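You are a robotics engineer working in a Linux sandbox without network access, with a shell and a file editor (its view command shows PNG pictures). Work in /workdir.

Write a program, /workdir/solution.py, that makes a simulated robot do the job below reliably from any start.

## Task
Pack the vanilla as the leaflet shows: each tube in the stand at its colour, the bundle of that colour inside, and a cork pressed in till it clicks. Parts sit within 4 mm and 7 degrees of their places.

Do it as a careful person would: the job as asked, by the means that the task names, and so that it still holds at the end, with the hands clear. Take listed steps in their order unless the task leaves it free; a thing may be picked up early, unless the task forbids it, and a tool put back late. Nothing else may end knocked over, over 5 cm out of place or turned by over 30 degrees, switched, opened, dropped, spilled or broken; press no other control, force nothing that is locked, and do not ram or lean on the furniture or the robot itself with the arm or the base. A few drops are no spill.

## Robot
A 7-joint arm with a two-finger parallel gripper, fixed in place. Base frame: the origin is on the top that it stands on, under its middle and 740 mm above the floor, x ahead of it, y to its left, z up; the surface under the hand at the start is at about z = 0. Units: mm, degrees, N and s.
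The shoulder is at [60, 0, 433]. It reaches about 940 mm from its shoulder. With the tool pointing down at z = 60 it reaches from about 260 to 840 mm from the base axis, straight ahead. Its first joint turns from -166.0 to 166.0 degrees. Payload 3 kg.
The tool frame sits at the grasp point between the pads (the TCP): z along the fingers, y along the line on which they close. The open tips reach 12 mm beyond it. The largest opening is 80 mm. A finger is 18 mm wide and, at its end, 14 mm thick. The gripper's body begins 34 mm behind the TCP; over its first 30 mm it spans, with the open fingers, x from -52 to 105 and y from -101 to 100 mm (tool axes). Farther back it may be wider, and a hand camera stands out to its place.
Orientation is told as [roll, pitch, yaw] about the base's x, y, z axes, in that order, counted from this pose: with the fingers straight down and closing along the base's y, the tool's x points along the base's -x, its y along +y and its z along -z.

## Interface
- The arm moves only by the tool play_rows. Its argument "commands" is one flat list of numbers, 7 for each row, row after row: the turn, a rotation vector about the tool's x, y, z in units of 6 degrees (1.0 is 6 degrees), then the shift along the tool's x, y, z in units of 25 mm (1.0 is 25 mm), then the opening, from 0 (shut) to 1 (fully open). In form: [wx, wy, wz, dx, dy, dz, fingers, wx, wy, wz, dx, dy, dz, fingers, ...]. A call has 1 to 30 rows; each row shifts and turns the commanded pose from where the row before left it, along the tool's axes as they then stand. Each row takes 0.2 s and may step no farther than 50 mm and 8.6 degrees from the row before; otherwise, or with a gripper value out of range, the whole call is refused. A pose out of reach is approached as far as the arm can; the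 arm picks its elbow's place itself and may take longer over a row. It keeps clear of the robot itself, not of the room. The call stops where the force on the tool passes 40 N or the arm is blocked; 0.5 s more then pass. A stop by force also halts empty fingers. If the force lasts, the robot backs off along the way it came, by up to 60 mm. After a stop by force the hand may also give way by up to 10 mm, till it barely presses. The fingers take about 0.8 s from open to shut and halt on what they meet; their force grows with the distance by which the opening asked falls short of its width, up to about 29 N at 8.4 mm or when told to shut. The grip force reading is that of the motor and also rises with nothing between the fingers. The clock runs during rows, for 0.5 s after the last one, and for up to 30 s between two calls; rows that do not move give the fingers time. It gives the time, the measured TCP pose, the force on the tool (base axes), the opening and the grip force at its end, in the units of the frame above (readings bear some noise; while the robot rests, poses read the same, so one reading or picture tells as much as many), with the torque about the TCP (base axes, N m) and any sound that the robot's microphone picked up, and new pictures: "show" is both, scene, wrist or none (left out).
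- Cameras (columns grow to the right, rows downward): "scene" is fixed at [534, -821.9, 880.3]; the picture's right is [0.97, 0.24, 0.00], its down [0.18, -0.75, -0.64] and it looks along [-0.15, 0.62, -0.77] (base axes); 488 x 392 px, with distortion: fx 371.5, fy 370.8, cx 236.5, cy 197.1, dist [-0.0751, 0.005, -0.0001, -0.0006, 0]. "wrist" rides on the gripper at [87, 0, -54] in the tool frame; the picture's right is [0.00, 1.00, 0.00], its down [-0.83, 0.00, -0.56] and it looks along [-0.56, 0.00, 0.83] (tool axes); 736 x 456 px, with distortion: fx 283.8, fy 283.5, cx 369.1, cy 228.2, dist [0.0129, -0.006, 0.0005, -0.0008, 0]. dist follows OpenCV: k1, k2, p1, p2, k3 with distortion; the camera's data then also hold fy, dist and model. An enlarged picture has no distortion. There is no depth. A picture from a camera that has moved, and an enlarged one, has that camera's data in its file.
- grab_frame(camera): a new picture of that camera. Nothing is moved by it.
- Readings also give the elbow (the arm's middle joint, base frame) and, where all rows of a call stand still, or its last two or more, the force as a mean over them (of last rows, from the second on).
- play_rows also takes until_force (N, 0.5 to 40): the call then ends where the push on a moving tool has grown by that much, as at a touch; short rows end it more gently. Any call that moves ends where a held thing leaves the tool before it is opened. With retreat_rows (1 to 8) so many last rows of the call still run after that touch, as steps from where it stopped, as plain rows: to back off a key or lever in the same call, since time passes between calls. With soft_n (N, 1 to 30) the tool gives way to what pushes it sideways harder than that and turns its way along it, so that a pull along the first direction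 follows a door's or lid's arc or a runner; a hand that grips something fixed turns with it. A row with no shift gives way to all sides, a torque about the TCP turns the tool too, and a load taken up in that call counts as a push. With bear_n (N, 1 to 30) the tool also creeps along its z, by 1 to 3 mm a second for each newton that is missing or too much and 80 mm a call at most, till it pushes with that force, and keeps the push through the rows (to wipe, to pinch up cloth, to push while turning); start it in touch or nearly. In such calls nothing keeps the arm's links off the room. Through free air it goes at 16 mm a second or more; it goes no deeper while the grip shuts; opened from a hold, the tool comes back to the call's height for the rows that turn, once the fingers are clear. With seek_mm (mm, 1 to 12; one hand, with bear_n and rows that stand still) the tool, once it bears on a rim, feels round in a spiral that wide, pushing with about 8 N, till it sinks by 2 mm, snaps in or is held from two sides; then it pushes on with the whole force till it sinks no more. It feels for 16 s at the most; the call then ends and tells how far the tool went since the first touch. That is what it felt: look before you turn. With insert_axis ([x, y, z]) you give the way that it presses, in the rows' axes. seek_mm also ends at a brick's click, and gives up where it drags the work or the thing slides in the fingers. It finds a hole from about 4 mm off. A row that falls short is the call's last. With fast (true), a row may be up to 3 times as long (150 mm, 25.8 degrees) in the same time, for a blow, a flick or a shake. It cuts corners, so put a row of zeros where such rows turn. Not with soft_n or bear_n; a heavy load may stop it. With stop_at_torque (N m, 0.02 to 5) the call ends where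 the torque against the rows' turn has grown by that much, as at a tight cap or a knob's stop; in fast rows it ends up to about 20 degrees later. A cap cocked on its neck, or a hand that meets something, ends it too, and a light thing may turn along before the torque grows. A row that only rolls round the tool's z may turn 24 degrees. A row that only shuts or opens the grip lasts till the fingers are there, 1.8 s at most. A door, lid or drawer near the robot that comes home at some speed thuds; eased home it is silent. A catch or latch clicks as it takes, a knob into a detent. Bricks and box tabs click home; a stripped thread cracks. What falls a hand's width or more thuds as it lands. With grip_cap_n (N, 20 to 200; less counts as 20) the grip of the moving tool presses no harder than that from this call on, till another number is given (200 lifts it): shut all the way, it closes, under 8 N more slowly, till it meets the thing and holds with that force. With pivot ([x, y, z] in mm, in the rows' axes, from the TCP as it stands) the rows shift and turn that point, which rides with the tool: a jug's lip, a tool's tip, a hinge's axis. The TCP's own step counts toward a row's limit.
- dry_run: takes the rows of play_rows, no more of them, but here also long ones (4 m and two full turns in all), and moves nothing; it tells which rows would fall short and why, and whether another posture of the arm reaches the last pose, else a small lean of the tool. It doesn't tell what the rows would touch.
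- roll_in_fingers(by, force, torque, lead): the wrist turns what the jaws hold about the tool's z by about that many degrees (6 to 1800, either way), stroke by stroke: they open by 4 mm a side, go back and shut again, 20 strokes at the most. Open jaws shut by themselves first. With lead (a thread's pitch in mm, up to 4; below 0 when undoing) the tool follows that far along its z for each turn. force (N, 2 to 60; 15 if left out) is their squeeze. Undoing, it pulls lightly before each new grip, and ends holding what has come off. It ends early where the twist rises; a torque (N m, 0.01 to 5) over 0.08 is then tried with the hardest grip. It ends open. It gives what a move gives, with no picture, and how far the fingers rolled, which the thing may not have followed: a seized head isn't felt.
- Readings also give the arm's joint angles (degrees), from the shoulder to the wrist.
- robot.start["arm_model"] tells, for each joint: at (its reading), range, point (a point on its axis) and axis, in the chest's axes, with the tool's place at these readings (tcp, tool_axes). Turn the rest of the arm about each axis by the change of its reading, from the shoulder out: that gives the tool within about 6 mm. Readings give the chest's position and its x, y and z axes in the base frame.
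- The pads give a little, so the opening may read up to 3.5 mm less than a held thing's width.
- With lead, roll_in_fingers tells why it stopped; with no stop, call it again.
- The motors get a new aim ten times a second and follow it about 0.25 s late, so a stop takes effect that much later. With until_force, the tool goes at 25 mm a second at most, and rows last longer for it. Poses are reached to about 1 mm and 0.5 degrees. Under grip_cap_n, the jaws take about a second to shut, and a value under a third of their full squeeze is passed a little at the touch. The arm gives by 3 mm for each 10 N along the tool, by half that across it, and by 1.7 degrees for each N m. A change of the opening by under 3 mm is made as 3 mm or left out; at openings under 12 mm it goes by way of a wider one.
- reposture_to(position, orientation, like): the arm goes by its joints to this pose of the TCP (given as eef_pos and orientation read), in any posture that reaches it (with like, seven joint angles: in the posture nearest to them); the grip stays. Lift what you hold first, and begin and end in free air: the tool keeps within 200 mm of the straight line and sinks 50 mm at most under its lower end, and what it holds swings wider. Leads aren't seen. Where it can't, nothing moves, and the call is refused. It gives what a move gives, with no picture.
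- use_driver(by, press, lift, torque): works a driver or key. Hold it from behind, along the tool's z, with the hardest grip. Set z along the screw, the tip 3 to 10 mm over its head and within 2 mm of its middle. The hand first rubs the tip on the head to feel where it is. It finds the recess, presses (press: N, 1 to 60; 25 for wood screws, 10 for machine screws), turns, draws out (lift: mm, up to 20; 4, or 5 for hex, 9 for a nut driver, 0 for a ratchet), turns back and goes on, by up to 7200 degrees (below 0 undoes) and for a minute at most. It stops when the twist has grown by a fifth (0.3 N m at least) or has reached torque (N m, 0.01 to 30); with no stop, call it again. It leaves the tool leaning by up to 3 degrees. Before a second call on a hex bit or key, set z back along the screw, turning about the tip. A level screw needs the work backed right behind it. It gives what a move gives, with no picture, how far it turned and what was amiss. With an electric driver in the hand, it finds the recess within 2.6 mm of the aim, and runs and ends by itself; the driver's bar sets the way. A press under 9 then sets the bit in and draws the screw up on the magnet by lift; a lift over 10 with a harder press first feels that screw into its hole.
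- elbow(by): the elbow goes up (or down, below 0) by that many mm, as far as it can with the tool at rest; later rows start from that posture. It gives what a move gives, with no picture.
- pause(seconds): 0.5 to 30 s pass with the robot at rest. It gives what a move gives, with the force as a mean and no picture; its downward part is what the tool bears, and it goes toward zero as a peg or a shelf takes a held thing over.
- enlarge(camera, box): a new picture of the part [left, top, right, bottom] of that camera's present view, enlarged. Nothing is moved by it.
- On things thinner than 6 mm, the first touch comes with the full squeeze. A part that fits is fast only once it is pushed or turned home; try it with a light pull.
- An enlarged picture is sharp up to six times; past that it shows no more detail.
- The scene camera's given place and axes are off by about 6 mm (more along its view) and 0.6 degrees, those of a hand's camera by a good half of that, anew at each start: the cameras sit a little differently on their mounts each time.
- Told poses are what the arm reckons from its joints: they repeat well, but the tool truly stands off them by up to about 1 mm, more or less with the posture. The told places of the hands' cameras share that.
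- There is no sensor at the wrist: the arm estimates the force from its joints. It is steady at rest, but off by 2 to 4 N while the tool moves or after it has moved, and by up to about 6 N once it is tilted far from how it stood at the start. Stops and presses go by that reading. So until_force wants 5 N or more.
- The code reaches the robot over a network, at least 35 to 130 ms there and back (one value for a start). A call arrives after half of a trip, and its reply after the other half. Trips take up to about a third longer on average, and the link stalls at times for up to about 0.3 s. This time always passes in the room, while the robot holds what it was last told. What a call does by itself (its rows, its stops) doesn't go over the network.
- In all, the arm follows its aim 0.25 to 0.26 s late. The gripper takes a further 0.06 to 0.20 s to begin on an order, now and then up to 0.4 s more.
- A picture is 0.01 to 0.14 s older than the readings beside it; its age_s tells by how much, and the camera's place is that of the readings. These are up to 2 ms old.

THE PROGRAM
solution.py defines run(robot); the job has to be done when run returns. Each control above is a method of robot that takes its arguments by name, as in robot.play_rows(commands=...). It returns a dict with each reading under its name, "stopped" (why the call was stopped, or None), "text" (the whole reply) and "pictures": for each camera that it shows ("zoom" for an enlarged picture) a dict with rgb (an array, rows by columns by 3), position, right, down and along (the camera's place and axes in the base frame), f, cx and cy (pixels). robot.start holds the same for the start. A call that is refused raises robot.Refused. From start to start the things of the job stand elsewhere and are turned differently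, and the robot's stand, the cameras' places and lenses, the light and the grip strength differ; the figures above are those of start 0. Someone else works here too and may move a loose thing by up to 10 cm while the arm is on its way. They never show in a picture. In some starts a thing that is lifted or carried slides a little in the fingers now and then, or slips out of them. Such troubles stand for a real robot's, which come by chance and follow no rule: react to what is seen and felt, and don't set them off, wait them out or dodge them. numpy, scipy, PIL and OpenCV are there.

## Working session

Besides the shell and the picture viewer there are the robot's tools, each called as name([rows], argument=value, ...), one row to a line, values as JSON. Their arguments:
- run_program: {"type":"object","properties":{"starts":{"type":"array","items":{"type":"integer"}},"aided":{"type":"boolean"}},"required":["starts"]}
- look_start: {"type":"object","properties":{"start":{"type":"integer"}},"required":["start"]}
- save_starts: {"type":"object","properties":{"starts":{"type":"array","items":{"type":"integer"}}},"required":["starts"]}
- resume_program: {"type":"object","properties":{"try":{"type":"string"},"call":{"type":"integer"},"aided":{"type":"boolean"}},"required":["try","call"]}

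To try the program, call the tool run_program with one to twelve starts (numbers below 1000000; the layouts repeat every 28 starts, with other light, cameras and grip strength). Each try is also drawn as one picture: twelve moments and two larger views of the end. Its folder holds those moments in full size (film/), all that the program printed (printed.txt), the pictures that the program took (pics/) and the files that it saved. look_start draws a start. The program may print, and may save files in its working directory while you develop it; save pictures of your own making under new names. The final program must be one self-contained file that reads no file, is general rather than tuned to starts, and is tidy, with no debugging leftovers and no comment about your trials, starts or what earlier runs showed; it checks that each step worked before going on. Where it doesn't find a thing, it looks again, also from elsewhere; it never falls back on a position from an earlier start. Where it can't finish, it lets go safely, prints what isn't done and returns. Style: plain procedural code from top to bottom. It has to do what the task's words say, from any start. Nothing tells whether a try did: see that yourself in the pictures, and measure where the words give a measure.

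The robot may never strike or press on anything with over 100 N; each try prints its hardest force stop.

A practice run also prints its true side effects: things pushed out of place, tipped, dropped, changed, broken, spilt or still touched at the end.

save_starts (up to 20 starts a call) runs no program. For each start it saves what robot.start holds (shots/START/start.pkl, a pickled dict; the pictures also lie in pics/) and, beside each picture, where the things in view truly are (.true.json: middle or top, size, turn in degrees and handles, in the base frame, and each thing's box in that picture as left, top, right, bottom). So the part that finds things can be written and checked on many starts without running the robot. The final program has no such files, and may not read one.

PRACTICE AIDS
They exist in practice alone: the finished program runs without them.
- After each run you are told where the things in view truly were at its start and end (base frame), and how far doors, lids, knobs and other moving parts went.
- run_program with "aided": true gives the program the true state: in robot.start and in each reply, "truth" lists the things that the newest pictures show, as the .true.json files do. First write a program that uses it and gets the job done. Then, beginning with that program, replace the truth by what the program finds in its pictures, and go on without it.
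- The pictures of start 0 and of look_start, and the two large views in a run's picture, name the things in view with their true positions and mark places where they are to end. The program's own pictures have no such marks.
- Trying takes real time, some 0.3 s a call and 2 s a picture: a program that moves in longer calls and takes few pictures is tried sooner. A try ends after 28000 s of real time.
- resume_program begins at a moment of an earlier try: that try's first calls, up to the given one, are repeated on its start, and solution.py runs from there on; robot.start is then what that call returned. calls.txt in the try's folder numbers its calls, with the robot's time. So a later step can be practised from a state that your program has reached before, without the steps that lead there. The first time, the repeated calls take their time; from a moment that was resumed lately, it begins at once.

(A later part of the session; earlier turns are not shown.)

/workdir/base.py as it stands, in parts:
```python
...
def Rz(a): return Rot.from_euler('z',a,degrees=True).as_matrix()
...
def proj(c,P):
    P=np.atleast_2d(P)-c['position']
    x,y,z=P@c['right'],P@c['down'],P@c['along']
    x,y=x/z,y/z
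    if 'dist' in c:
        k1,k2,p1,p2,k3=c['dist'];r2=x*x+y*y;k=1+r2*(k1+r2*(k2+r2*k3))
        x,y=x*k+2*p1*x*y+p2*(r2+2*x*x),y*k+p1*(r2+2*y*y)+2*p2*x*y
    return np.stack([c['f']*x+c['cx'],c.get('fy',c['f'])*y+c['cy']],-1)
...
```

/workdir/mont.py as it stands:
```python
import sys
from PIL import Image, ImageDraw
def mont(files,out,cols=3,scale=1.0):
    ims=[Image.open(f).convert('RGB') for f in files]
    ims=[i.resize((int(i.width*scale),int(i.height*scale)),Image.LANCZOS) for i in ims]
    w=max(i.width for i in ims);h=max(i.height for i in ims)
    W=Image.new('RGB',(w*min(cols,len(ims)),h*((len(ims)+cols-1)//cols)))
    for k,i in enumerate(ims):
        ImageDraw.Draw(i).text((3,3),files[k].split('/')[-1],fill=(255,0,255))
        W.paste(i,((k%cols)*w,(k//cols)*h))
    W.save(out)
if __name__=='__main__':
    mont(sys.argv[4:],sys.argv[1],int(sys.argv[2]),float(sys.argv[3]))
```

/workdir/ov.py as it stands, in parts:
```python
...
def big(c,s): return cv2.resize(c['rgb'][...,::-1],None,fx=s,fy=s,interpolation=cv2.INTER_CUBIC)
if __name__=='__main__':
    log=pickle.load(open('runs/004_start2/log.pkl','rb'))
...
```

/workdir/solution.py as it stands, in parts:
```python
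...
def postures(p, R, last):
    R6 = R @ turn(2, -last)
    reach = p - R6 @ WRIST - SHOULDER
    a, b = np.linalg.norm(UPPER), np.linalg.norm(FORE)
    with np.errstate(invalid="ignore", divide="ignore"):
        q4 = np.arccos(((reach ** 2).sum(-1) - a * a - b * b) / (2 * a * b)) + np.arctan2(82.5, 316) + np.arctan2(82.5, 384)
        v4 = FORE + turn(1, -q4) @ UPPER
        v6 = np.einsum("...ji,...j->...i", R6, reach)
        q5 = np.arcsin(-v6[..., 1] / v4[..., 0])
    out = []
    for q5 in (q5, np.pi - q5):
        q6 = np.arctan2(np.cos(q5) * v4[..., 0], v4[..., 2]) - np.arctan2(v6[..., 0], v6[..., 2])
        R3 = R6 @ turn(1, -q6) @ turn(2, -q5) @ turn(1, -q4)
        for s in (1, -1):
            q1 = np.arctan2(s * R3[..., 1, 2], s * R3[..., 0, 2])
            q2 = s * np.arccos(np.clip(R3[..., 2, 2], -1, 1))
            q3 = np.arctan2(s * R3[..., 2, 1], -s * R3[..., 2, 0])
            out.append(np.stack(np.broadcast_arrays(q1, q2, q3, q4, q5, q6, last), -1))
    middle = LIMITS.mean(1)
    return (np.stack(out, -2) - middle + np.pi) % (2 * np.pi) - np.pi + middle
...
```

```bash
cd /workdir; mkdir -p src; cat > src/10_geom.py <<'EOF'
import itertools
from types import SimpleNamespace

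import cv2
import numpy as np
from scipy import ndimage, optimize
from scipy.spatial.transform import Rotation

UP = np.array([0.0, 0.0, 1.0])
DOWN_AXES = np.diag([-1.0, 1.0, -1.0])


def turn(axis, angle):
    """Rotation matrices about axis 0, 1 or 2, by angles in radians."""
    angle = np.asarray(angle, float)
    i, j = (axis + 1) % 3, (axis + 2) % 3
    m = np.zeros(angle.shape + (3, 3))
    m[..., axis, axis] = 1
    m[..., i, i] = m[..., j, j] = np.cos(angle)
    m[..., j, i] = np.sin(angle)
    m[..., i, j] = -m[..., j, i]
    return m


def frame(origin=(0, 0, 0), axes=np.eye(3)):
    """Poses as 4 x 4 matrices."""
    origin, axes = np.asarray(origin, float), np.asarray(axes, float)
    pose = np.zeros(np.broadcast_shapes(origin.shape[:-1], axes.shape[:-2]) + (4, 4))
    pose[..., :3, :3], pose[..., :3, 3], pose[..., 3, 3] = axes, origin, 1
    return pose


def along(origin, axis):
    """A pose whose z lies along the axis and whose y is level."""
    axis = np.asarray(axis, float)
    lean = np.arctan2(np.hypot(axis[..., 0], axis[..., 1]), axis[..., 2])
    return frame(origin, turn(2, np.arctan2(axis[..., 1], axis[..., 0])) @ turn(1, lean))


def apply(pose, points):
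    return np.asarray(points, float) @ np.swapaxes(pose[..., :3, :3], -1, -2) + pose[..., None, :3, 3]


def shifted(pose, by):
    pose = np.array(pose)
    pose[..., :3, 3] += by
    return pose


def rotation_vector(axes):
    return Rotation.from_matrix(axes.reshape(-1, 3, 3)).as_rotvec().reshape(axes.shape[:-1])


def norm(vectors):
    return np.linalg.norm(vectors, axis=-1)


def skin(low, high, pitch):
    """Points over the faces of a box."""
    ticks = [np.linspace(a, b, int(np.ceil((b - a) / pitch)) + 1) for a, b in zip(low, high)]
    points = np.array(list(itertools.product(*ticks)))
    return points[(np.isclose(points, low) | np.isclose(points, high)).any(1)]


def rings(heights, radius, count=48):
    """Points on circles about the z axis."""
    angles = np.linspace(0, 2 * np.pi, count, endpoint=False)
    return np.array([[radius * np.cos(a), radius * np.sin(a), z] for z in heights for a in angles])


def balls(points, radius):
    return np.column_stack([points, np.full(len(points), float(radius))])
EOF
cat > src/20_arm.py <<'EOF'
SHOULDER = np.array([60.0, 0.0, 433.0])
UPPER_ARM, FOREARM, WRIST = np.array([[82.5, 0, 316], [-82.5, 0, 384], [-88, 0, 207]])
LIMITS = np.radians([[-164, 164], [-99, 99], [-164, 164], [22, 174], [-164, 164], [-33, 140], [-209, 119]])
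ELBOW_BALLS = np.array([[0, -55, 0, 70], [0, 55, 0, 70], [-55, 0, 50, 80]])
FOREARM_BALLS = np.array([[0, 0, -290, 66], [0, 0, -245, 66], [0, 30, -200, 62], [0, 65, -160, 52], [0, 80, -110, 50],
                          [0, 85, -55, 54], [0, 80, 0, 64], [0, 35, 0, 66], [0, -5, 0, 62]])
WRIST_BALLS = np.array([[-45, 0, 0, 64], [-88, 0, -45, 60], [-88, 0, 0, 60], [-88, 0, 35, 56], [-88, 0, 65, 54]])
HAND_BALLS = np.vstack([
    balls(skin([-19, -101, -62], [19, 101, -35], 14), 3), balls(skin([-26, -101, -96], [26, 101, -76], 21), 6),
    balls(skin([-50, -15, -90], [-50, 15, -47], 15), 5), balls(skin([-28, -85, -145], [28, -45, -115], 21), 7),
    balls(rings([-112], 38, 16), 9), balls(skin([0, 50, -110], [0, 98, -110], 16), 14),
    balls(np.linspace([35, 0, -95], [80, 0, -70], 5), 11), [[87, -7, -60, 23], [87, 7, -60, 23]]])
FINGER_BALLS = np.vstack([balls(skin([-9, 0, -8], [9, 14, 12], 10), 0), balls(skin([-10, 8, -20], [10, 21, -20], 10), 0),
                          balls(skin([-10, 8, -30], [10, 26, -30], 10), 0)])
CLEAR = 40.0


def chain(q):
    """The links' axes, the elbow, the wrist and the tool's pose at these joint angles."""
    axes = [turn(2, q[..., 0])]
    for k in range(1, 7):
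        axes.append(axes[-1] @ turn(2 - k % 2, q[..., k]))
    elbow = SHOULDER + axes[2] @ UPPER_ARM
    wrist = elbow + axes[3] @ FOREARM
    return axes, elbow, wrist, frame(wrist + axes[5] @ WRIST, axes[6])


def tool_at(q):
    return chain(q)[3]


def postures(tools):
    """Joint angles for each tool pose over a sweep of the last joint; NaN where there are none."""
    last = np.arange(LIMITS[6, 0] + 0.1, LIMITS[6, 1] - 0.1, 0.06)
    sixth = tools[:, None, :3, :3] @ turn(2, -last)
    reach = tools[:, None, :3, 3] - sixth @ WRIST - SHOULDER
    a, b = norm(UPPER_ARM), norm(FOREARM)
    straight = np.arctan2(UPPER_ARM[0], UPPER_ARM[2]) - np.arctan2(FOREARM[0], FOREARM[2])
    seen6 = np.einsum("...ji,...j->...i", sixth, reach)
    with np.errstate(invalid="ignore"):
        q4 = straight + np.arccos((norm(reach) ** 2 - a * a - b * b) / (2 * a * b))
        seen4 = FOREARM + turn(1, -q4) @ UPPER_ARM
        twist = np.arcsin(-seen6[..., 1] / seen4[..., 0])
    found = []
    for q5 in (twist, np.pi - twist):
        q6 = np.arctan2(np.cos(q5) * seen4[..., 0], seen4[..., 2]) - np.arctan2(seen6[..., 0], seen6[..., 2])
        third = sixth @ turn(1, -q6) @ turn(2, -q5) @ turn(1, -q4)
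        for s in (1, -1):
            q1 = np.arctan2(s * third[..., 1, 2], s * third[..., 0, 2])
            q2 = s * np.arccos(np.clip(third[..., 2, 2], -1, 1))
            q3 = np.arctan2(s * third[..., 2, 1], -s * third[..., 2, 0])
            found.append(np.stack(np.broadcast_arrays(q1, q2, q3, q4, q5, q6, last), -1))
    middle = LIMITS.mean(1)
    return (np.concatenate(found, 1) - middle + np.pi) % (2 * np.pi) - np.pi + middle


def follow(q, goal):
    """The joint angles after a short straight move to the goal, by the least joint motion, as the arm does it."""
    for _ in range(4):
        axes, elbow, wrist, tool = chain(q)
        tip = tool[..., :3, 3]
        spins = [axes[k][..., 2 - k % 2] for k in range(7)]
        hubs = [SHOULDER, SHOULDER, SHOULDER, elbow, wrist, wrist, tip]
        rates = np.stack([np.concatenate([np.cross(s, tip - h) / 1000, s], -1) for s, h in zip(spins, hubs)], -1)
        across = np.swapaxes(rates, -1, -2)
        twist = rotation_vector(goal[..., :3, :3] @ np.swapaxes(tool[..., :3, :3], -1, -2))
        error = np.concatenate([(goal[..., :3, 3] - tip) / 1000, twist], -1)
        step = across @ np.linalg.solve(rates @ across + 1e-5 * np.eye(6), error[..., None])
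        q = q + np.clip(step[..., 0], -0.25, 0.25)
    return q


def strain(q):
    """How awkward a posture is; endless beyond the joints' limits."""
    room = np.minimum(q - LIMITS[:, 0], LIMITS[:, 1] - q)
    cost = (np.maximum(0, 1 - room / 0.35) ** 2).sum(-1) * 2 + 0.25 * q[..., 2] ** 2 + 0.2 * q[..., 4] ** 2
    return np.where((room > 0.04).all(-1), cost, np.inf)


def solid(pose, half, radius=0.0):
    """An obstacle: a box, rounded about its z by the radius."""
    return np.linalg.inv(pose), np.array(half, float), radius, pose[:3, 3], np.abs(pose[:3, :3]) @ np.add(half, [radius, radius, 0])


def clearance(points, radii, solids):
    """For each set of balls, the least distance to the solids, up to CLEAR."""
    flat = points.reshape(-1, 3)
    radii = np.broadcast_to(radii, points.shape[:-1]).reshape(-1)
    least = np.full(len(flat), CLEAR)
    x, y, z, reach = *np.array(flat.T), radii + CLEAR
    for inverse, half, radius, centre, extent in solids:
        near = np.flatnonzero(z - reach < centre[2] + extent[2])
        near = near[np.abs(x[near] - centre[0]) < extent[0] + reach[near]]
        near = near[np.abs(y[near] - centre[1]) < extent[1] + reach[near]]
        out = np.abs(apply(inverse, flat[near])) - half
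        side = norm(np.maximum(out[:, :2], 0)) + np.minimum(out[:, :2].max(1), 0) - radius
        apart = np.where((side > 0) & (out[:, 2] > 0), np.hypot(side, out[:, 2]), np.maximum(side, out[:, 2]))
        least[near] = np.minimum(least[near], apart - radii[near])
    return least.reshape(points.shape[:-1]).min(-1)


def hand_shape(opening, load=np.zeros((0, 4))):
    finger = FINGER_BALLS + [0, opening / 2, 0, 0]
    return np.vstack([HAND_BALLS, finger, finger * [1, -1, 1, 1], load])


def hand_clearance(tools, shape, solids):
    return clearance(apply(tools, shape[:, :3]), shape[:, 3], solids)


def arm_clearance(q, solids):
    axes, elbow, wrist, _ = chain(q)
    parts = (ELBOW_BALLS, elbow, 3), (FOREARM_BALLS, wrist, 4), (WRIST_BALLS, wrist, 5)
    points = np.concatenate([apply(frame(origin, axes[k]), part[:, :3]) for part, origin, k in parts], -2)
    return clearance(points, np.concatenate([part[:, 3] for part, _, _ in parts]), solids)


def whole_clearance(q, shape, solids):
    return np.minimum(hand_clearance(tool_at(q), shape, solids), arm_clearance(q, solids))


def cramp(room):
    """The cost of having only this much room; endless where things touch."""
    return np.where(room > 1, 3 * np.maximum(0, 1 - room / 20) ** 2 + 0.3 * (1 - room / CLEAR), np.inf)


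def rate_poses(tools, shape, solids, rise, near):
    """For each tool pose: a cost, and the best posture from which the tool can go down to it by the rise."""
    heights = np.linspace(0, rise, int(np.ceil(rise / 20)) + 1)
    costs, tops = np.full(len(tools), np.inf), np.zeros((len(tools), 7))
    room = hand_clearance(tools, shape, solids)
    free = np.flatnonzero(room > 1)
    q = postures(tools[free])
    cost = strain(q) + 0.15 * norm(q - near)
    cost[np.isnan(cost)] = np.inf
    valid = np.isfinite(cost)
    cost[valid] += cramp(arm_clearance(q[valid], solids))
    best = np.argsort(cost, 1)[:, :12:3]
    row, column = np.nonzero(np.isfinite(np.take_along_axis(cost, best, 1)))
    if not len(row):
        return costs, tops
    q, index = q[row, best[row, column]], free[row]
    some = np.unique(index)
    worst = np.zeros(len(q))
    for height in heights:
        room[some] = np.minimum(room[some], hand_clearance(shifted(tools[some], height * UP), shape, solids))
        goal = shifted(tools[index], height * UP)
        q = follow(q, goal)
        missed = norm(tool_at(q)[:, :3, 3] - goal[:, :3, 3]) > 1
        worst = np.maximum(worst, np.where(missed, np.inf, strain(q) + cramp(arm_clearance(q, solids))))
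    total = worst + cramp(room[index]) + 0.15 * norm(q - near)
    order = np.argsort(-total)
    costs[index[order]], tops[index[order]] = total[order], q[order]
    return costs, tops


def joint_path(start, goal, shape, solids, chance):
    """Postures that lead from start to goal in straight joint moves clear of the solids, or None."""
    ends = np.array([start, goal])
    end_room, end_tips = whole_clearance(ends, shape, solids), tool_at(ends)[:, :3, 3]

    def passable(a, b, wanted):
        q = np.linspace(a, b, int(np.abs(b - a).max() / 0.025) + 2)
        tools = tool_at(q)
        way = norm(tools[:, None, :3, 3] - end_tips) + 100 * np.abs(q[:, None] - ends).max(-1)
        needed = np.minimum(wanted, (end_room - 1.5 + 0.12 * way).min(1))
        return all((whole_clearance(q[part], shape, solids) >= needed[part]).all() for part in (np.s_[::5], np.s_[:]))

    def raised(q, height):
        for _ in range(int(height / 40)):
            higher = follow(q, shifted(tool_at(q), 40 * UP))
            q = higher if np.isfinite(strain(higher)) else q
        return q

    for wanted in (30, 15, 6):
        if passable(start, goal, wanted):
            return [goal]
        leaves = [[]] + [[q] for q in (raised(start, h) for h in (80, 160, 280)) if passable(start, q, wanted)]
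        enters = [[]] + [[q] for q in (raised(goal, h) for h in (80, 160, 280)) if passable(q, goal, wanted)]
        ways = [[start] + a + b + [goal] for a in leaves for b in enters if a or b]
        for _ in range(60):
            via = start + chance.uniform(0.2, 0.8) * (goal - start) + chance.normal([0, -0.3, 0, -0.2, 0, 0, 0], 0.35)
            if np.isfinite(strain(via)):
                ways.append([start] + leaves[chance.integers(len(leaves))] + [via] + enters[chance.integers(len(enters))] + [goal])
        for way in sorted(ways, key=lambda way: norm(np.diff(way, axis=0)).sum() + 0.3 * len(way)):
            if all(passable(a, b, wanted) for a, b in zip(way, way[1:])):
                return way[1:]
    return None
EOF
cat > /tmp/expl.py <<'EOF'
import pickle
LEAN=np.radians(27)
def fixed_solids():
    return [solid(frame([0,0,-50]),[3000,3000,50]),solid(frame([-30,45,85]),[180,165,15]),solid(frame([0,0,35]),[0,0,35],100),
      solid(frame([-160,170,700]),[0,0,600],32),solid(frame([20,0,130]),[40,25,30],72),solid(frame([60,0,215]),[0,0,115],66),solid(frame([60,0,415]),[0,0,85],105)]
def truth_solids(truth):
    S=fixed_solids()
    for t in truth:
        T=frame(t['centre'],turn(2,np.radians(t['yaw'])));h=np.array(t['size'])/2
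        if t['tilt']>45: h=h[[0,2,1]]
        S.append(solid(T,h))
        if 'leaflet' in t['name']: S.append(solid(T@frame([0,230,600]),[2000,100,800]))
    return S
def tool_of(r): return frame(r['eef_pos'],Rotation.from_euler('xyz',r['orientation'],degrees=True).as_matrix()@DOWN_AXES)
def repost(robot,q):
    T=tool_at(q)
    return robot.reposture_to(position=T[:3,3].tolist(),orientation=Rotation.from_matrix(T[:3,:3]@DOWN_AXES).as_euler('xyz',degrees=True).tolist(),like=np.degrees(q).tolist())
def short(r): return {k:r[k] for k in r if k not in('text','truth','pictures','chest position','chest axes','arm_model','elbow')}
def run(robot):
    r=robot.start;truth=r['truth'];log=[];rng=np.random.default_rng(0)
    S=truth_solids(truth);shape=hand_shape(80)
    get=lambda n:[t for t in truth if n in t['name']]
    CAM=np.array([87,0,-54.]);d=np.array([-np.sin(.5),0,np.cos(.5)])
    jobs=[('stand',get('stand')[0]['centre'],260,170,0,a) for a in (0,90,180,270)]+[('stand',get('stand')[0]['centre'],260,170,-30,20)]
    jobs+=[('tube',get('green label')[0]['centre'],260,170,g,a) for g,a in ((0,0),(30,45),(0,120))]
    jobs+=[('bundle',get('yellow tied')[0]['centre'],200,130,g,a) for g,a in ((-30,0),(0,-45),(35,-45),(20,45))]
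    jobs+=[('cork',get('cork')[1]['centre'],220,50,g,a) for g,a in ((0,0),(45,-30))]
    for name,P,dist,size,g,a in jobs:
        ys=np.radians(np.arange(0,360,15));ax=turn(2,ys)@turn(1,-np.radians(g))@DOWN_AXES
        tools=frame(np.array(P)-ax@(d*dist+CAM),ax);q=np.radians(r['joint angles'])
        c,tops=rate_poses(tools,shape,S,0,q);c=c+5*(1-np.cos(ys-np.radians(a)))
        k=c.argmin()
        if not np.isfinite(c[k]): print('none',name,g,a);continue
        way=joint_path(q,tops[k],shape,S,rng)
        if way is None: print('noway');continue
        try:
            for w in way: r=repost(robot,w);print(name,len(way),r['clock'],np.round(np.degrees(w)-r['joint angles'],1),r['stopped'])
        except robot.Refused as e: print('refused',e);continue
        r=robot.pause(seconds=0.5)
        u=[369,228-283.8*np.tan(.6-.5)];h=size/2/dist*283.8;w=h*736/456
        z=robot.enlarge(camera='wrist',box=[int(u[0]-w),int(u[1]-h),int(u[0]+w),int(u[1]+h)])
        log.append((name,short(r),z['pictures']['zoom']))
    z=robot.grab_frame(camera='scene');log.append(('scene',short(r),z['pictures']['scene']))
    pickle.dump((truth,log),open('log.pkl','wb'))
EOF
cat src/10_geom.py src/20_arm.py /tmp/expl.py > solution.py
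```

```text
(no output)
```

run_program(starts=[0], aided=true)

```text
start 0: the program ran to its end; ended at 70 s after 46 calls; force stops 0; side effects: none; picture: runs/006_start0/film.png
truly, at the start (base frame, mm): vanilla stand middle [458.0, -100.0, 17.0], turned 84.0 degrees; red label tube middle [402.0, 164.0, 75.0], turned -48.0 degrees; red tied vanilla bundle middle [672.0, -315.0, 22.0], turned -43.0 degrees; yellow label tube middle [238.0, 125.0, 75.0], turned 171.0 degrees; yellow tied vanilla bundle middle [596.0, -245.0, 22.0], turned -43.0 degrees; green label tube middle [303.0, 87.0, 75.0], turned 164.0 degrees; green tied vanilla bundle middle [710.0, -350.0, 22.0], turned -43.0 degrees; blue label tube middle [237.0, 243.0, 75.0], turned 111.0 degrees; blue tied vanilla bundle middle [634.0, -280.0, 22.0], turned -43.0 degrees; cork stopper middle [315.0, -303.0, 13.0], turned 135.0 degrees; cork stopper middle [483.0, -361.0, 13.0], turned 161.0 degrees; cork stopper middle [296.0, -228.0, 13.0], turned -22.0 degrees; cork stopper middle [672.0, -487.0, 13.0], turned 158.0 degrees; vanilla leaflet middle [628.0, 133.0, 133.0], turned -45.0 degrees
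truly, at the end (base frame, mm): vanilla stand middle [458.0, -100.0, 17.0], turned 84.0 degrees; red label tube middle [402.0, 164.0, 75.0], turned -48.0 degrees; red tied vanilla bundle middle [672.0, -315.0, 22.0], turned -43.0 degrees; yellow label tube middle [238.0, 125.0, 75.0], turned 171.0 degrees; yellow tied vanilla bundle middle [596.0, -245.0, 22.0], turned -43.0 degrees; green label tube middle [303.0, 87.0, 75.0], turned 164.0 degrees; green tied vanilla bundle middle [710.0, -350.0, 22.0], turned -43.0 degrees; blue label tube middle [237.0, 243.0, 75.0], turned 111.0 degrees; blue tied vanilla bundle middle [634.0, -280.0, 22.0], turned -43.0 degrees; cork stopper middle [315.0, -303.0, 13.0], turned 135.0 degrees; cork stopper middle [483.0, -361.0, 13.0], turned 161.0 degrees; cork stopper middle [672.0, -487.0, 13.0], turned 158.0 degrees; drying rest middle [653.0, -297.0, 7.0], turned -43.0 degrees
stand 1 1.6 [ 6.9  0.1 -6.7 -0.1  1.   0.4 -0.7] None
stand 1 5.8 [ 0.5  0.  -0.4  0.1  0.1 -0.1  0. ] None
stand 1 9.7 [ 3.  -0.1 -2.6  0.2  1.4 -0.3 -0.9] None
stand 1 18.2 [-1.7 -0.   1.6  0.1 -1.  -0.1  0.7] None
stand 2 21.7 [ 1.2  0.1 -1.1 -0.2  0.3  0.2 -0.3] None
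stand 2 23.4 [ 0.7 -0.1 -0.8  0.2  0.5 -0.2 -0.4] None
tube 2 26.9 [ 1.1 -0.2 -1.2 -0.  -0.3 -0.   0.3] None
tube 2 30.9 [-0.6  0.4 -0.  -0.2  1.1  0.2 -1.7] None
tube 1 36.3 [-1.9 -0.   2.1  0.   0.2  0.1 -0. ] None
tube 2 40.6 [-6.9 -5.4  3.3 -0.5  4.7  2.1 -6. ] None
refused it found no way there; nothing moved
bundle 1 45.4 [-0.5 -0.3  0.8  0.5 -0.8 -0.3  0.4] None
bundle 1 48.8 [-1.3  0.1  1.2 -0.2 -1.2  0.1  1. ] None
bundle 1 52.5 [ 0.4  0.2 -1.1  0.3 -3.4  0.1  3.2] None
bundle 2 58.2 [-1.1  0.3  1.   0.  -0.6 -0.   0.3] None
bundle 2 59.3 [-0.8  0.2  0.6  0.1 -0.7 -0.   0.4] None
cork 1 62.7 [-0.2  0.   0.2 -0.1 -0.9  0.2  0.7] None
cork 2 67.3 [-0.2 -0.1  1.4  0.5  6.4 -0.2 -5.5] None
cork 2 68.4 [-0.9  0.4  1.9  0.6  6.9  0.3 -6.3] None
```

```bash
cd /workdir; d=$(ls -d runs/* | tail -1); cat $d/printed.txt;  python3 mont.py v/m.png 3 0.85 $d/pics/*zoom.png
```

```text
stand 1 1.6 [ 6.9  0.1 -6.7 -0.1  1.   0.4 -0.7] None
stand 1 5.8 [ 0.5  0.  -0.4  0.1  0.1 -0.1  0. ] None
stand 1 9.7 [ 3.  -0.1 -2.6  0.2  1.4 -0.3 -0.9] None
stand 1 18.2 [-1.7 -0.   1.6  0.1 -1.  -0.1  0.7] None
stand 2 21.7 [ 1.2  0.1 -1.1 -0.2  0.3  0.2 -0.3] None
stand 2 23.4 [ 0.7 -0.1 -0.8  0.2  0.5 -0.2 -0.4] None
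tube 2 26.9 [ 1.1 -0.2 -1.2 -0.  -0.3 -0.   0.3] None
tube 2 30.9 [-0.6  0.4 -0.  -0.2  1.1  0.2 -1.7] None
tube 1 36.3 [-1.9 -0.   2.1  0.   0.2  0.1 -0. ] None
tube 2 40.6 [-6.9 -5.4  3.3 -0.5  4.7  2.1 -6. ] None
refused it found no way there; nothing moved
bundle 1 45.4 [-0.5 -0.3  0.8  0.5 -0.8 -0.3  0.4] None
bundle 1 48.8 [-1.3  0.1  1.2 -0.2 -1.2  0.1  1. ] None
bundle 1 52.5 [ 0.4  0.2 -1.1  0.3 -3.4  0.1  3.2] None
bundle 2 58.2 [-1.1  0.3  1.   0.  -0.6 -0.   0.3] None
bundle 2 59.3 [-0.8  0.2  0.6  0.1 -0.7 -0.   0.4] None
cork 1 62.7 [-0.2  0.   0.2 -0.1 -0.9  0.2  0.7] None
cork 2 67.3 [-0.2 -0.1  1.4  0.5  6.4 -0.2 -5.5] None
cork 2 68.4 [-0.9  0.4  1.9  0.6  6.9  0.3 -6.3] None
```

View /workdir/v/m.png

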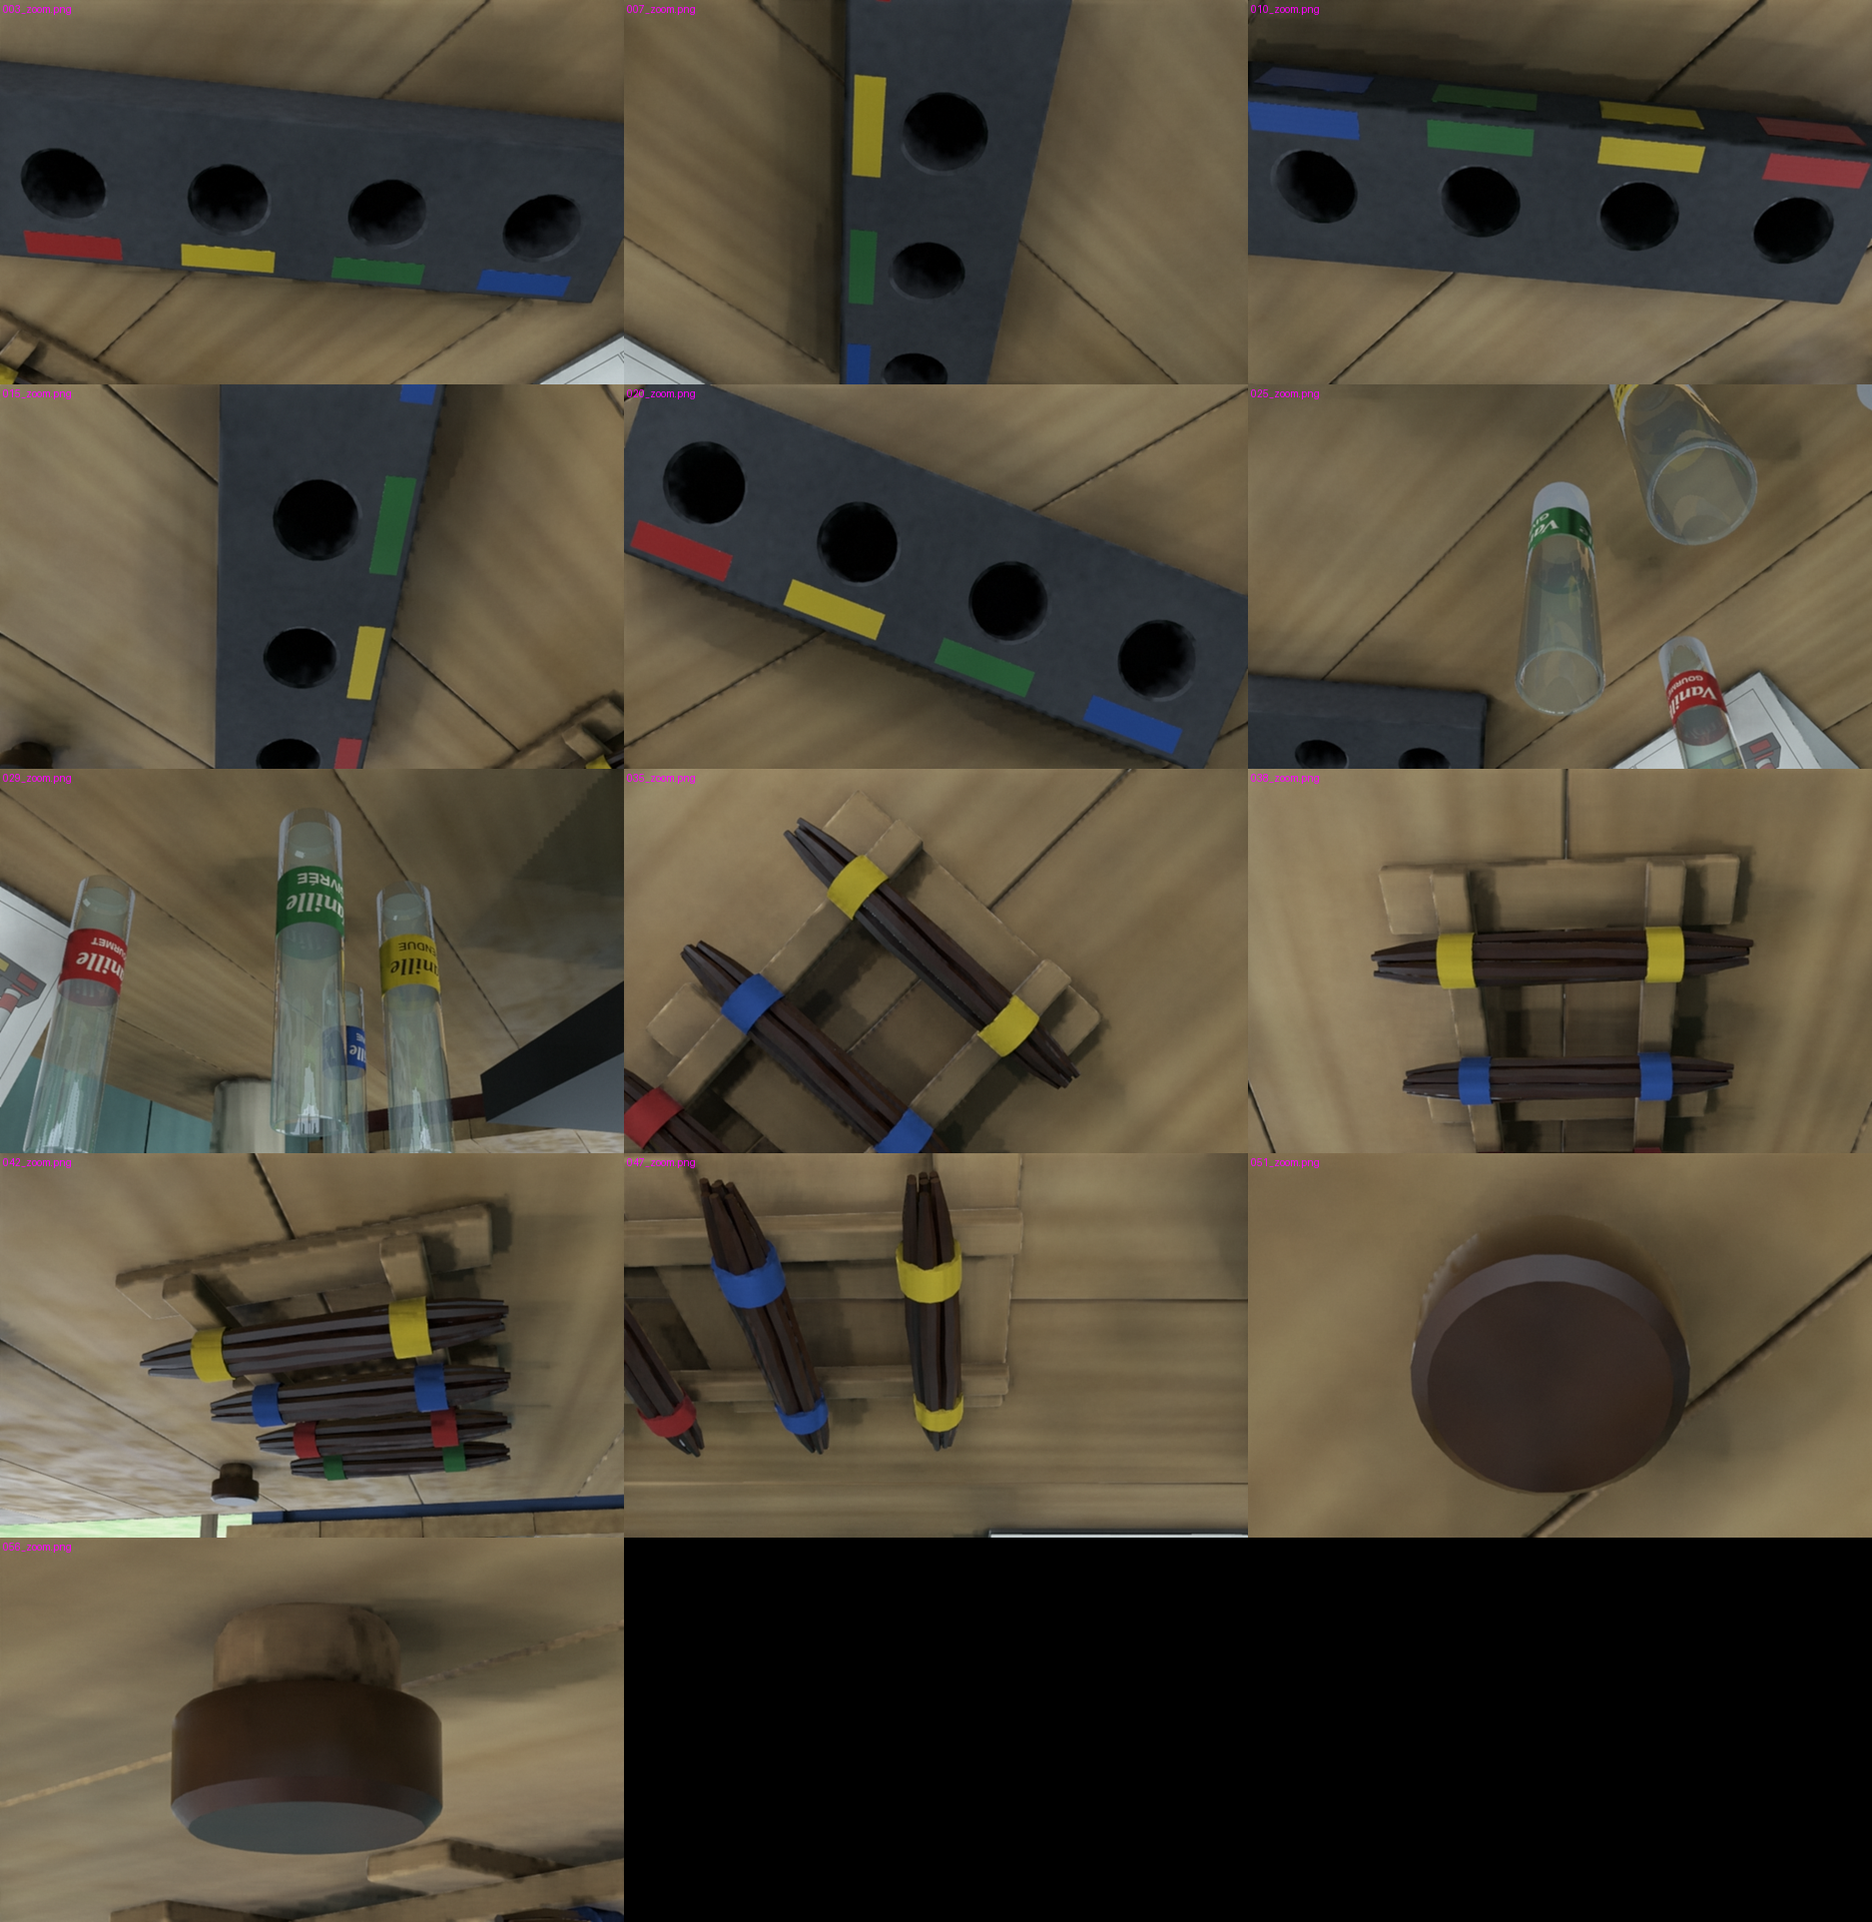

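```bash
cd /workdir; cat > rect.py <<'EOF'
from base import *
def rect(c,O,ex,ey,xs,ys,s=5):
    X,Y=np.meshgrid(np.arange(xs[0],xs[1],1/s),np.arange(ys[1],ys[0],-1/s))
    P=np.array(O)+X.reshape(-1,1)*ex+Y.reshape(-1,1)*ey
    U=proj(c,P).reshape(*X.shape,2).astype(np.float32)
    im=cv2.remap(c['rgb'][...,::-1],U[...,0],U[...,1],cv2.INTER_CUBIC)
    im=(255*(im/255.)**.65).astype(np.uint8).copy()
    for x in range(int(np.ceil(xs[0]/10))*10,xs[1],10):
        u=int((x-xs[0])*s);cv2.line(im,(u,0),(u,8),(255,0,255));cv2.putText(im,str(x),(u-8,20),0,.3,(255,0,255))
    for y in range(int(np.ceil(ys[0]/10))*10,ys[1],10):
        v=int((ys[1]-y)*s);cv2.line(im,(0,v),(8,v),(255,0,255));cv2.putText(im,str(y),(10,v+3),0,.3,(255,0,255))
    for x in range(int(np.ceil(xs[0]/10))*10,xs[1],10):
        for y in range(int(np.ceil(ys[0]/10))*10,ys[1],10): cv2.circle(im,(int((x-xs[0])*s),int((ys[1]-y)*s)),1,(255,255,0),-1)
    return im
if __name__=='__main__':
    truth,log=pickle.load(open('runs/006_start0/log.pkl','rb'))
    R=Rz(84);A=rect(log[4][2],[458,-100,34],R[:,0],R[:,1],(-140,140),(-45,45),6)
    R=Rz(-43);B=rect(log[7][2],[596,-245,22],R[:,1],-R[:,0],(-70,70),(-40,35),6)
    def side(c,O,xs,ys,s):
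        d=np.array(O)-c['position'];d[2]=0;d/=np.linalg.norm(d);return rect(c,O,np.cross(d,[0,0,1]),np.array([0,0,1.]),xs,ys,s)
    C=side(log[12][2],[483,-361,0],(-25,25),(-10,35),10)
    D=side(log[6][2],[303,87,0],(-25,25),(-20,160),5.5)
    W=np.zeros((1000,2000,3),np.uint8)
    for im,(y,x) in ((A,(0,0)),(B,(545,0)),(C,(545,900)),(D,(0,1700))): W[y:y+im.shape[0],x:x+im.shape[1]]=im
    cv2.imwrite('v/m.png',W)
    for k in (6,12): print(log[k][2]['position'])
EOF
python3 rect.py
```

```text
[ 359.8 -127.1  209.8]
[ 272.1 -360.6   74.5]
```

View /workdir/v/m.png

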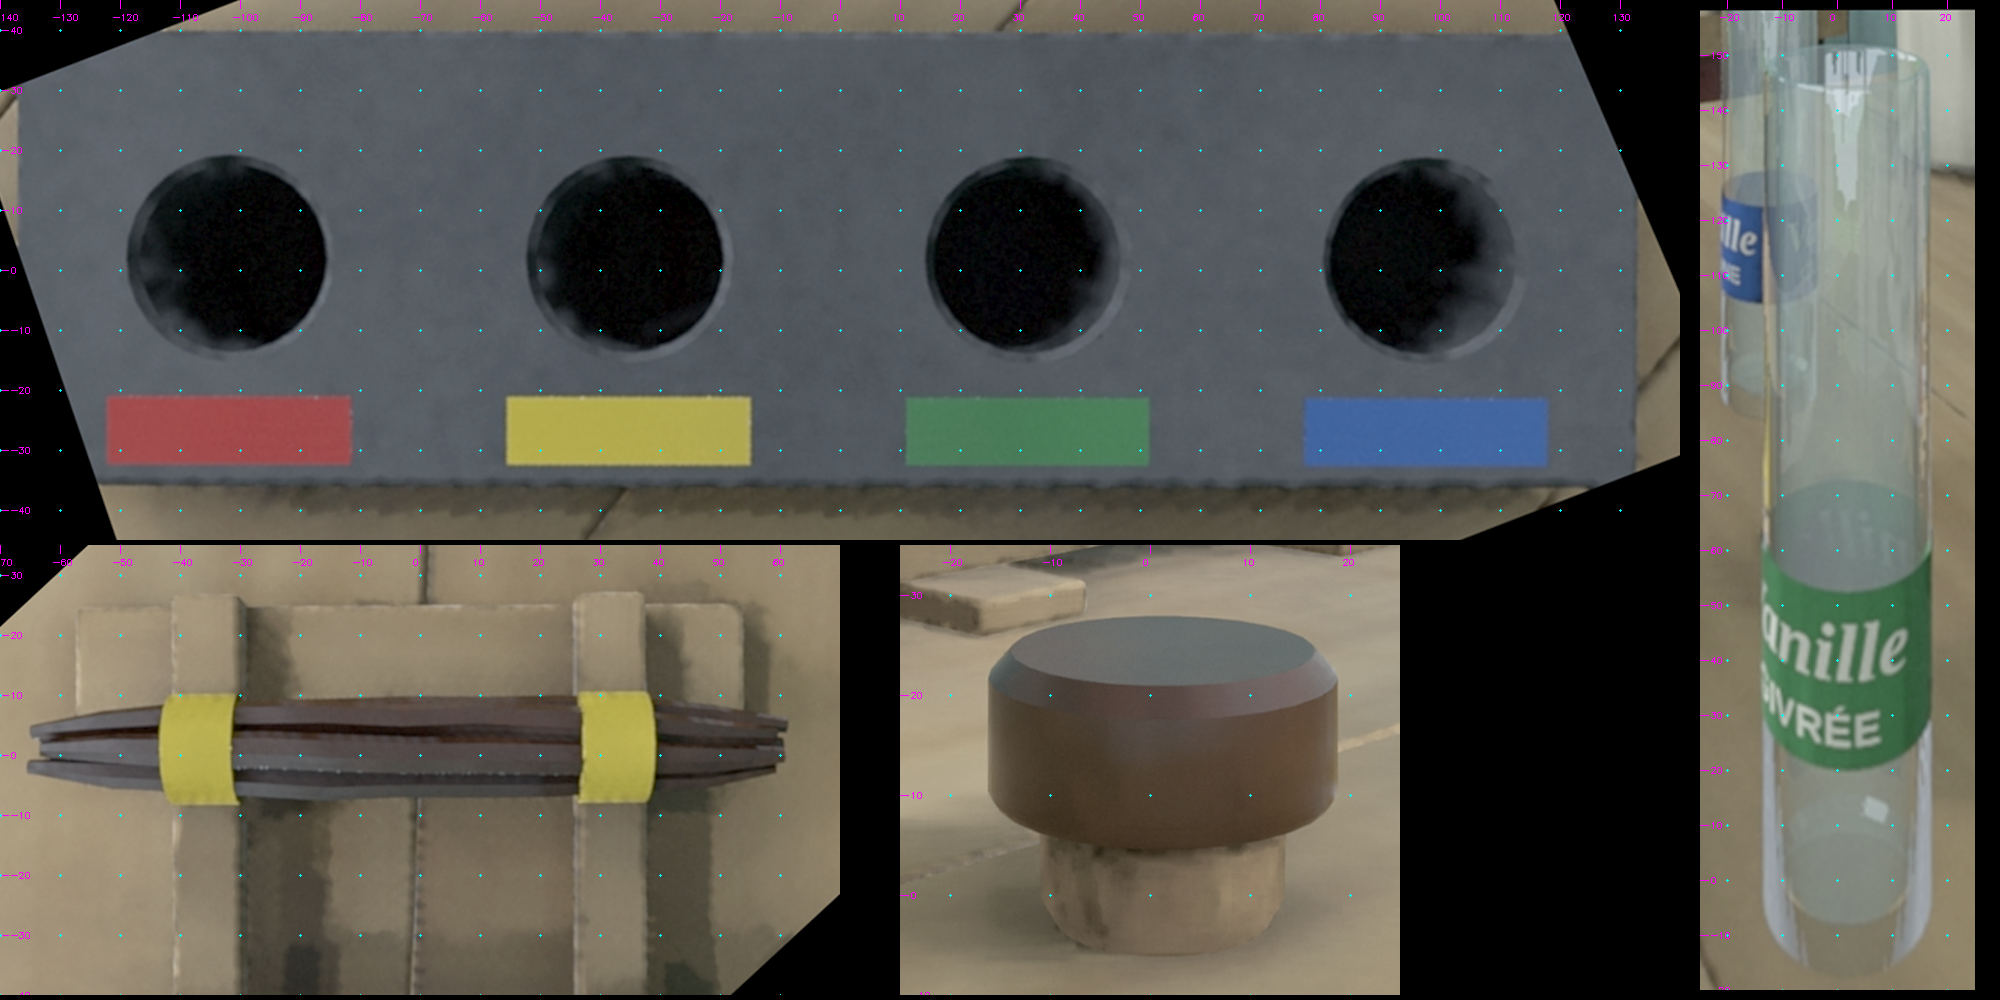

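```bash
cd /workdir; python3 - <<'EOF'
src=open('/tmp/expl.py').read()
head=src[:src.index('def run(robot)')]
open('/tmp/head.py','w').write(head)
EOF
cat > /tmp/expl2.py <<'EOF'
def run(robot):
    r=robot.start;log=[];rng=np.random.default_rng(0);seen={}
    def note(z):
        for t in z['truth']: seen[(t['name'],tuple(t['centre']))]=t
    note(r)
    up=max(0,450-r['eef_pos'][2]);n=int(up/40)+1
    r=robot.play_rows(commands=[0,0,0,0,0,-up/n/25,1]*n)
    first=1 if r['eef_pos'][1]>0 else -1
    for az in (55*first,0,-55*first):
        r=repost(robot,np.radians([az,-25,0,117,0,104,0]));print(r['clock'],r['eef_pos'])
        tiles=[]
        for box in ([0,0,376,233],[360,0,736,233],[0,223,376,456],[360,223,736,456]):
            z=robot.enlarge(camera='wrist',box=box);tiles.append(z['pictures']['zoom']);note(z)
        log.append(('survey',short(r),tiles))
    tiles=[]
    for box in ([0,0,250,201],[238,0,488,201],[0,191,250,392],[238,191,488,392]):
        z=robot.enlarge(camera='scene',box=box);tiles.append(z['pictures']['zoom']);note(z)
    log.append(('scene',short(r),tiles))
    truth=list(seen.values())
    S=truth_solids(truth);shape=hand_shape(80)
    st=[t for t in truth if 'stand' in t['name']][0];P=np.array(st['centre'])+[0,0,17]
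    CAM=np.array([87,0,-54.]);d=np.array([-np.sin(.45),0,np.cos(.45)])
    az=np.degrees(np.arctan2(P[1],P[0]-60))
    for dist,g,a in ((330,0,az-80),(330,0,az+80),(270,0,az)):
        ys=np.radians(np.arange(0,360,10));ax=turn(2,ys)@turn(1,-np.radians(g))@DOWN_AXES
        tools=frame(np.array(P)-ax@(d*dist+CAM),ax);q=np.radians(r['joint angles'])
        c,tops=rate_poses(tools,shape,S,0,q);c=c+5*(1-np.cos(ys-np.radians(a)))
        k=c.argmin()
        if not np.isfinite(c[k]): print('none',g,a);continue
        way=joint_path(q,tops[k],shape,S,rng)
        if way is None: print('noway');continue
        try:
            for w in way: r=repost(robot,w);print(len(way),r['clock'],np.round(np.degrees(w)-r['joint angles'],1),r['stopped'])
        except robot.Refused as e: print('refused',e,np.round(np.degrees(q)),np.round(np.degrees(w)));continue
        u=[369,228-283.8*np.tan(.6-.45)];h=130/dist*283.8;w=h*736/456
        z=robot.enlarge(camera='wrist',box=[int(u[0]-w),int(u[1]-h),int(u[0]+w),int(u[1]+h)])
        z2=robot.play_rows(commands=[0,0,0,0,0,0,1]);print(r['eef_pos'],z2['eef_pos'],r['orientation'],z2['orientation'])
        log.append(('stand',short(r),z['pictures']['zoom']))
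    pickle.dump((truth,log),open('log.pkl','wb'))
EOF
cat src/10_geom.py src/20_arm.py /tmp/head.py > t.py; cat t.py /tmp/expl2.py > solution.py; cat >> t.py <<'EOF'
T=tool_at(np.radians([0,-25,0,117,0,104,0]));print(T.round(2),apply(T,[[87,0,-54]]))
EOF
python3 t.py
```

```text
[[-9.6000e-01  0.0000e+00 -2.8000e-01  4.1540e+02]
 [ 0.0000e+00  1.0000e+00  0.0000e+00  0.0000e+00]
 [ 2.8000e-01  0.0000e+00 -9.6000e-01  6.0007e+02]
 [ 0.0000e+00  0.0000e+00  0.0000e+00  1.0000e+00]] [[346.65705403   0.         675.95892696]]
```

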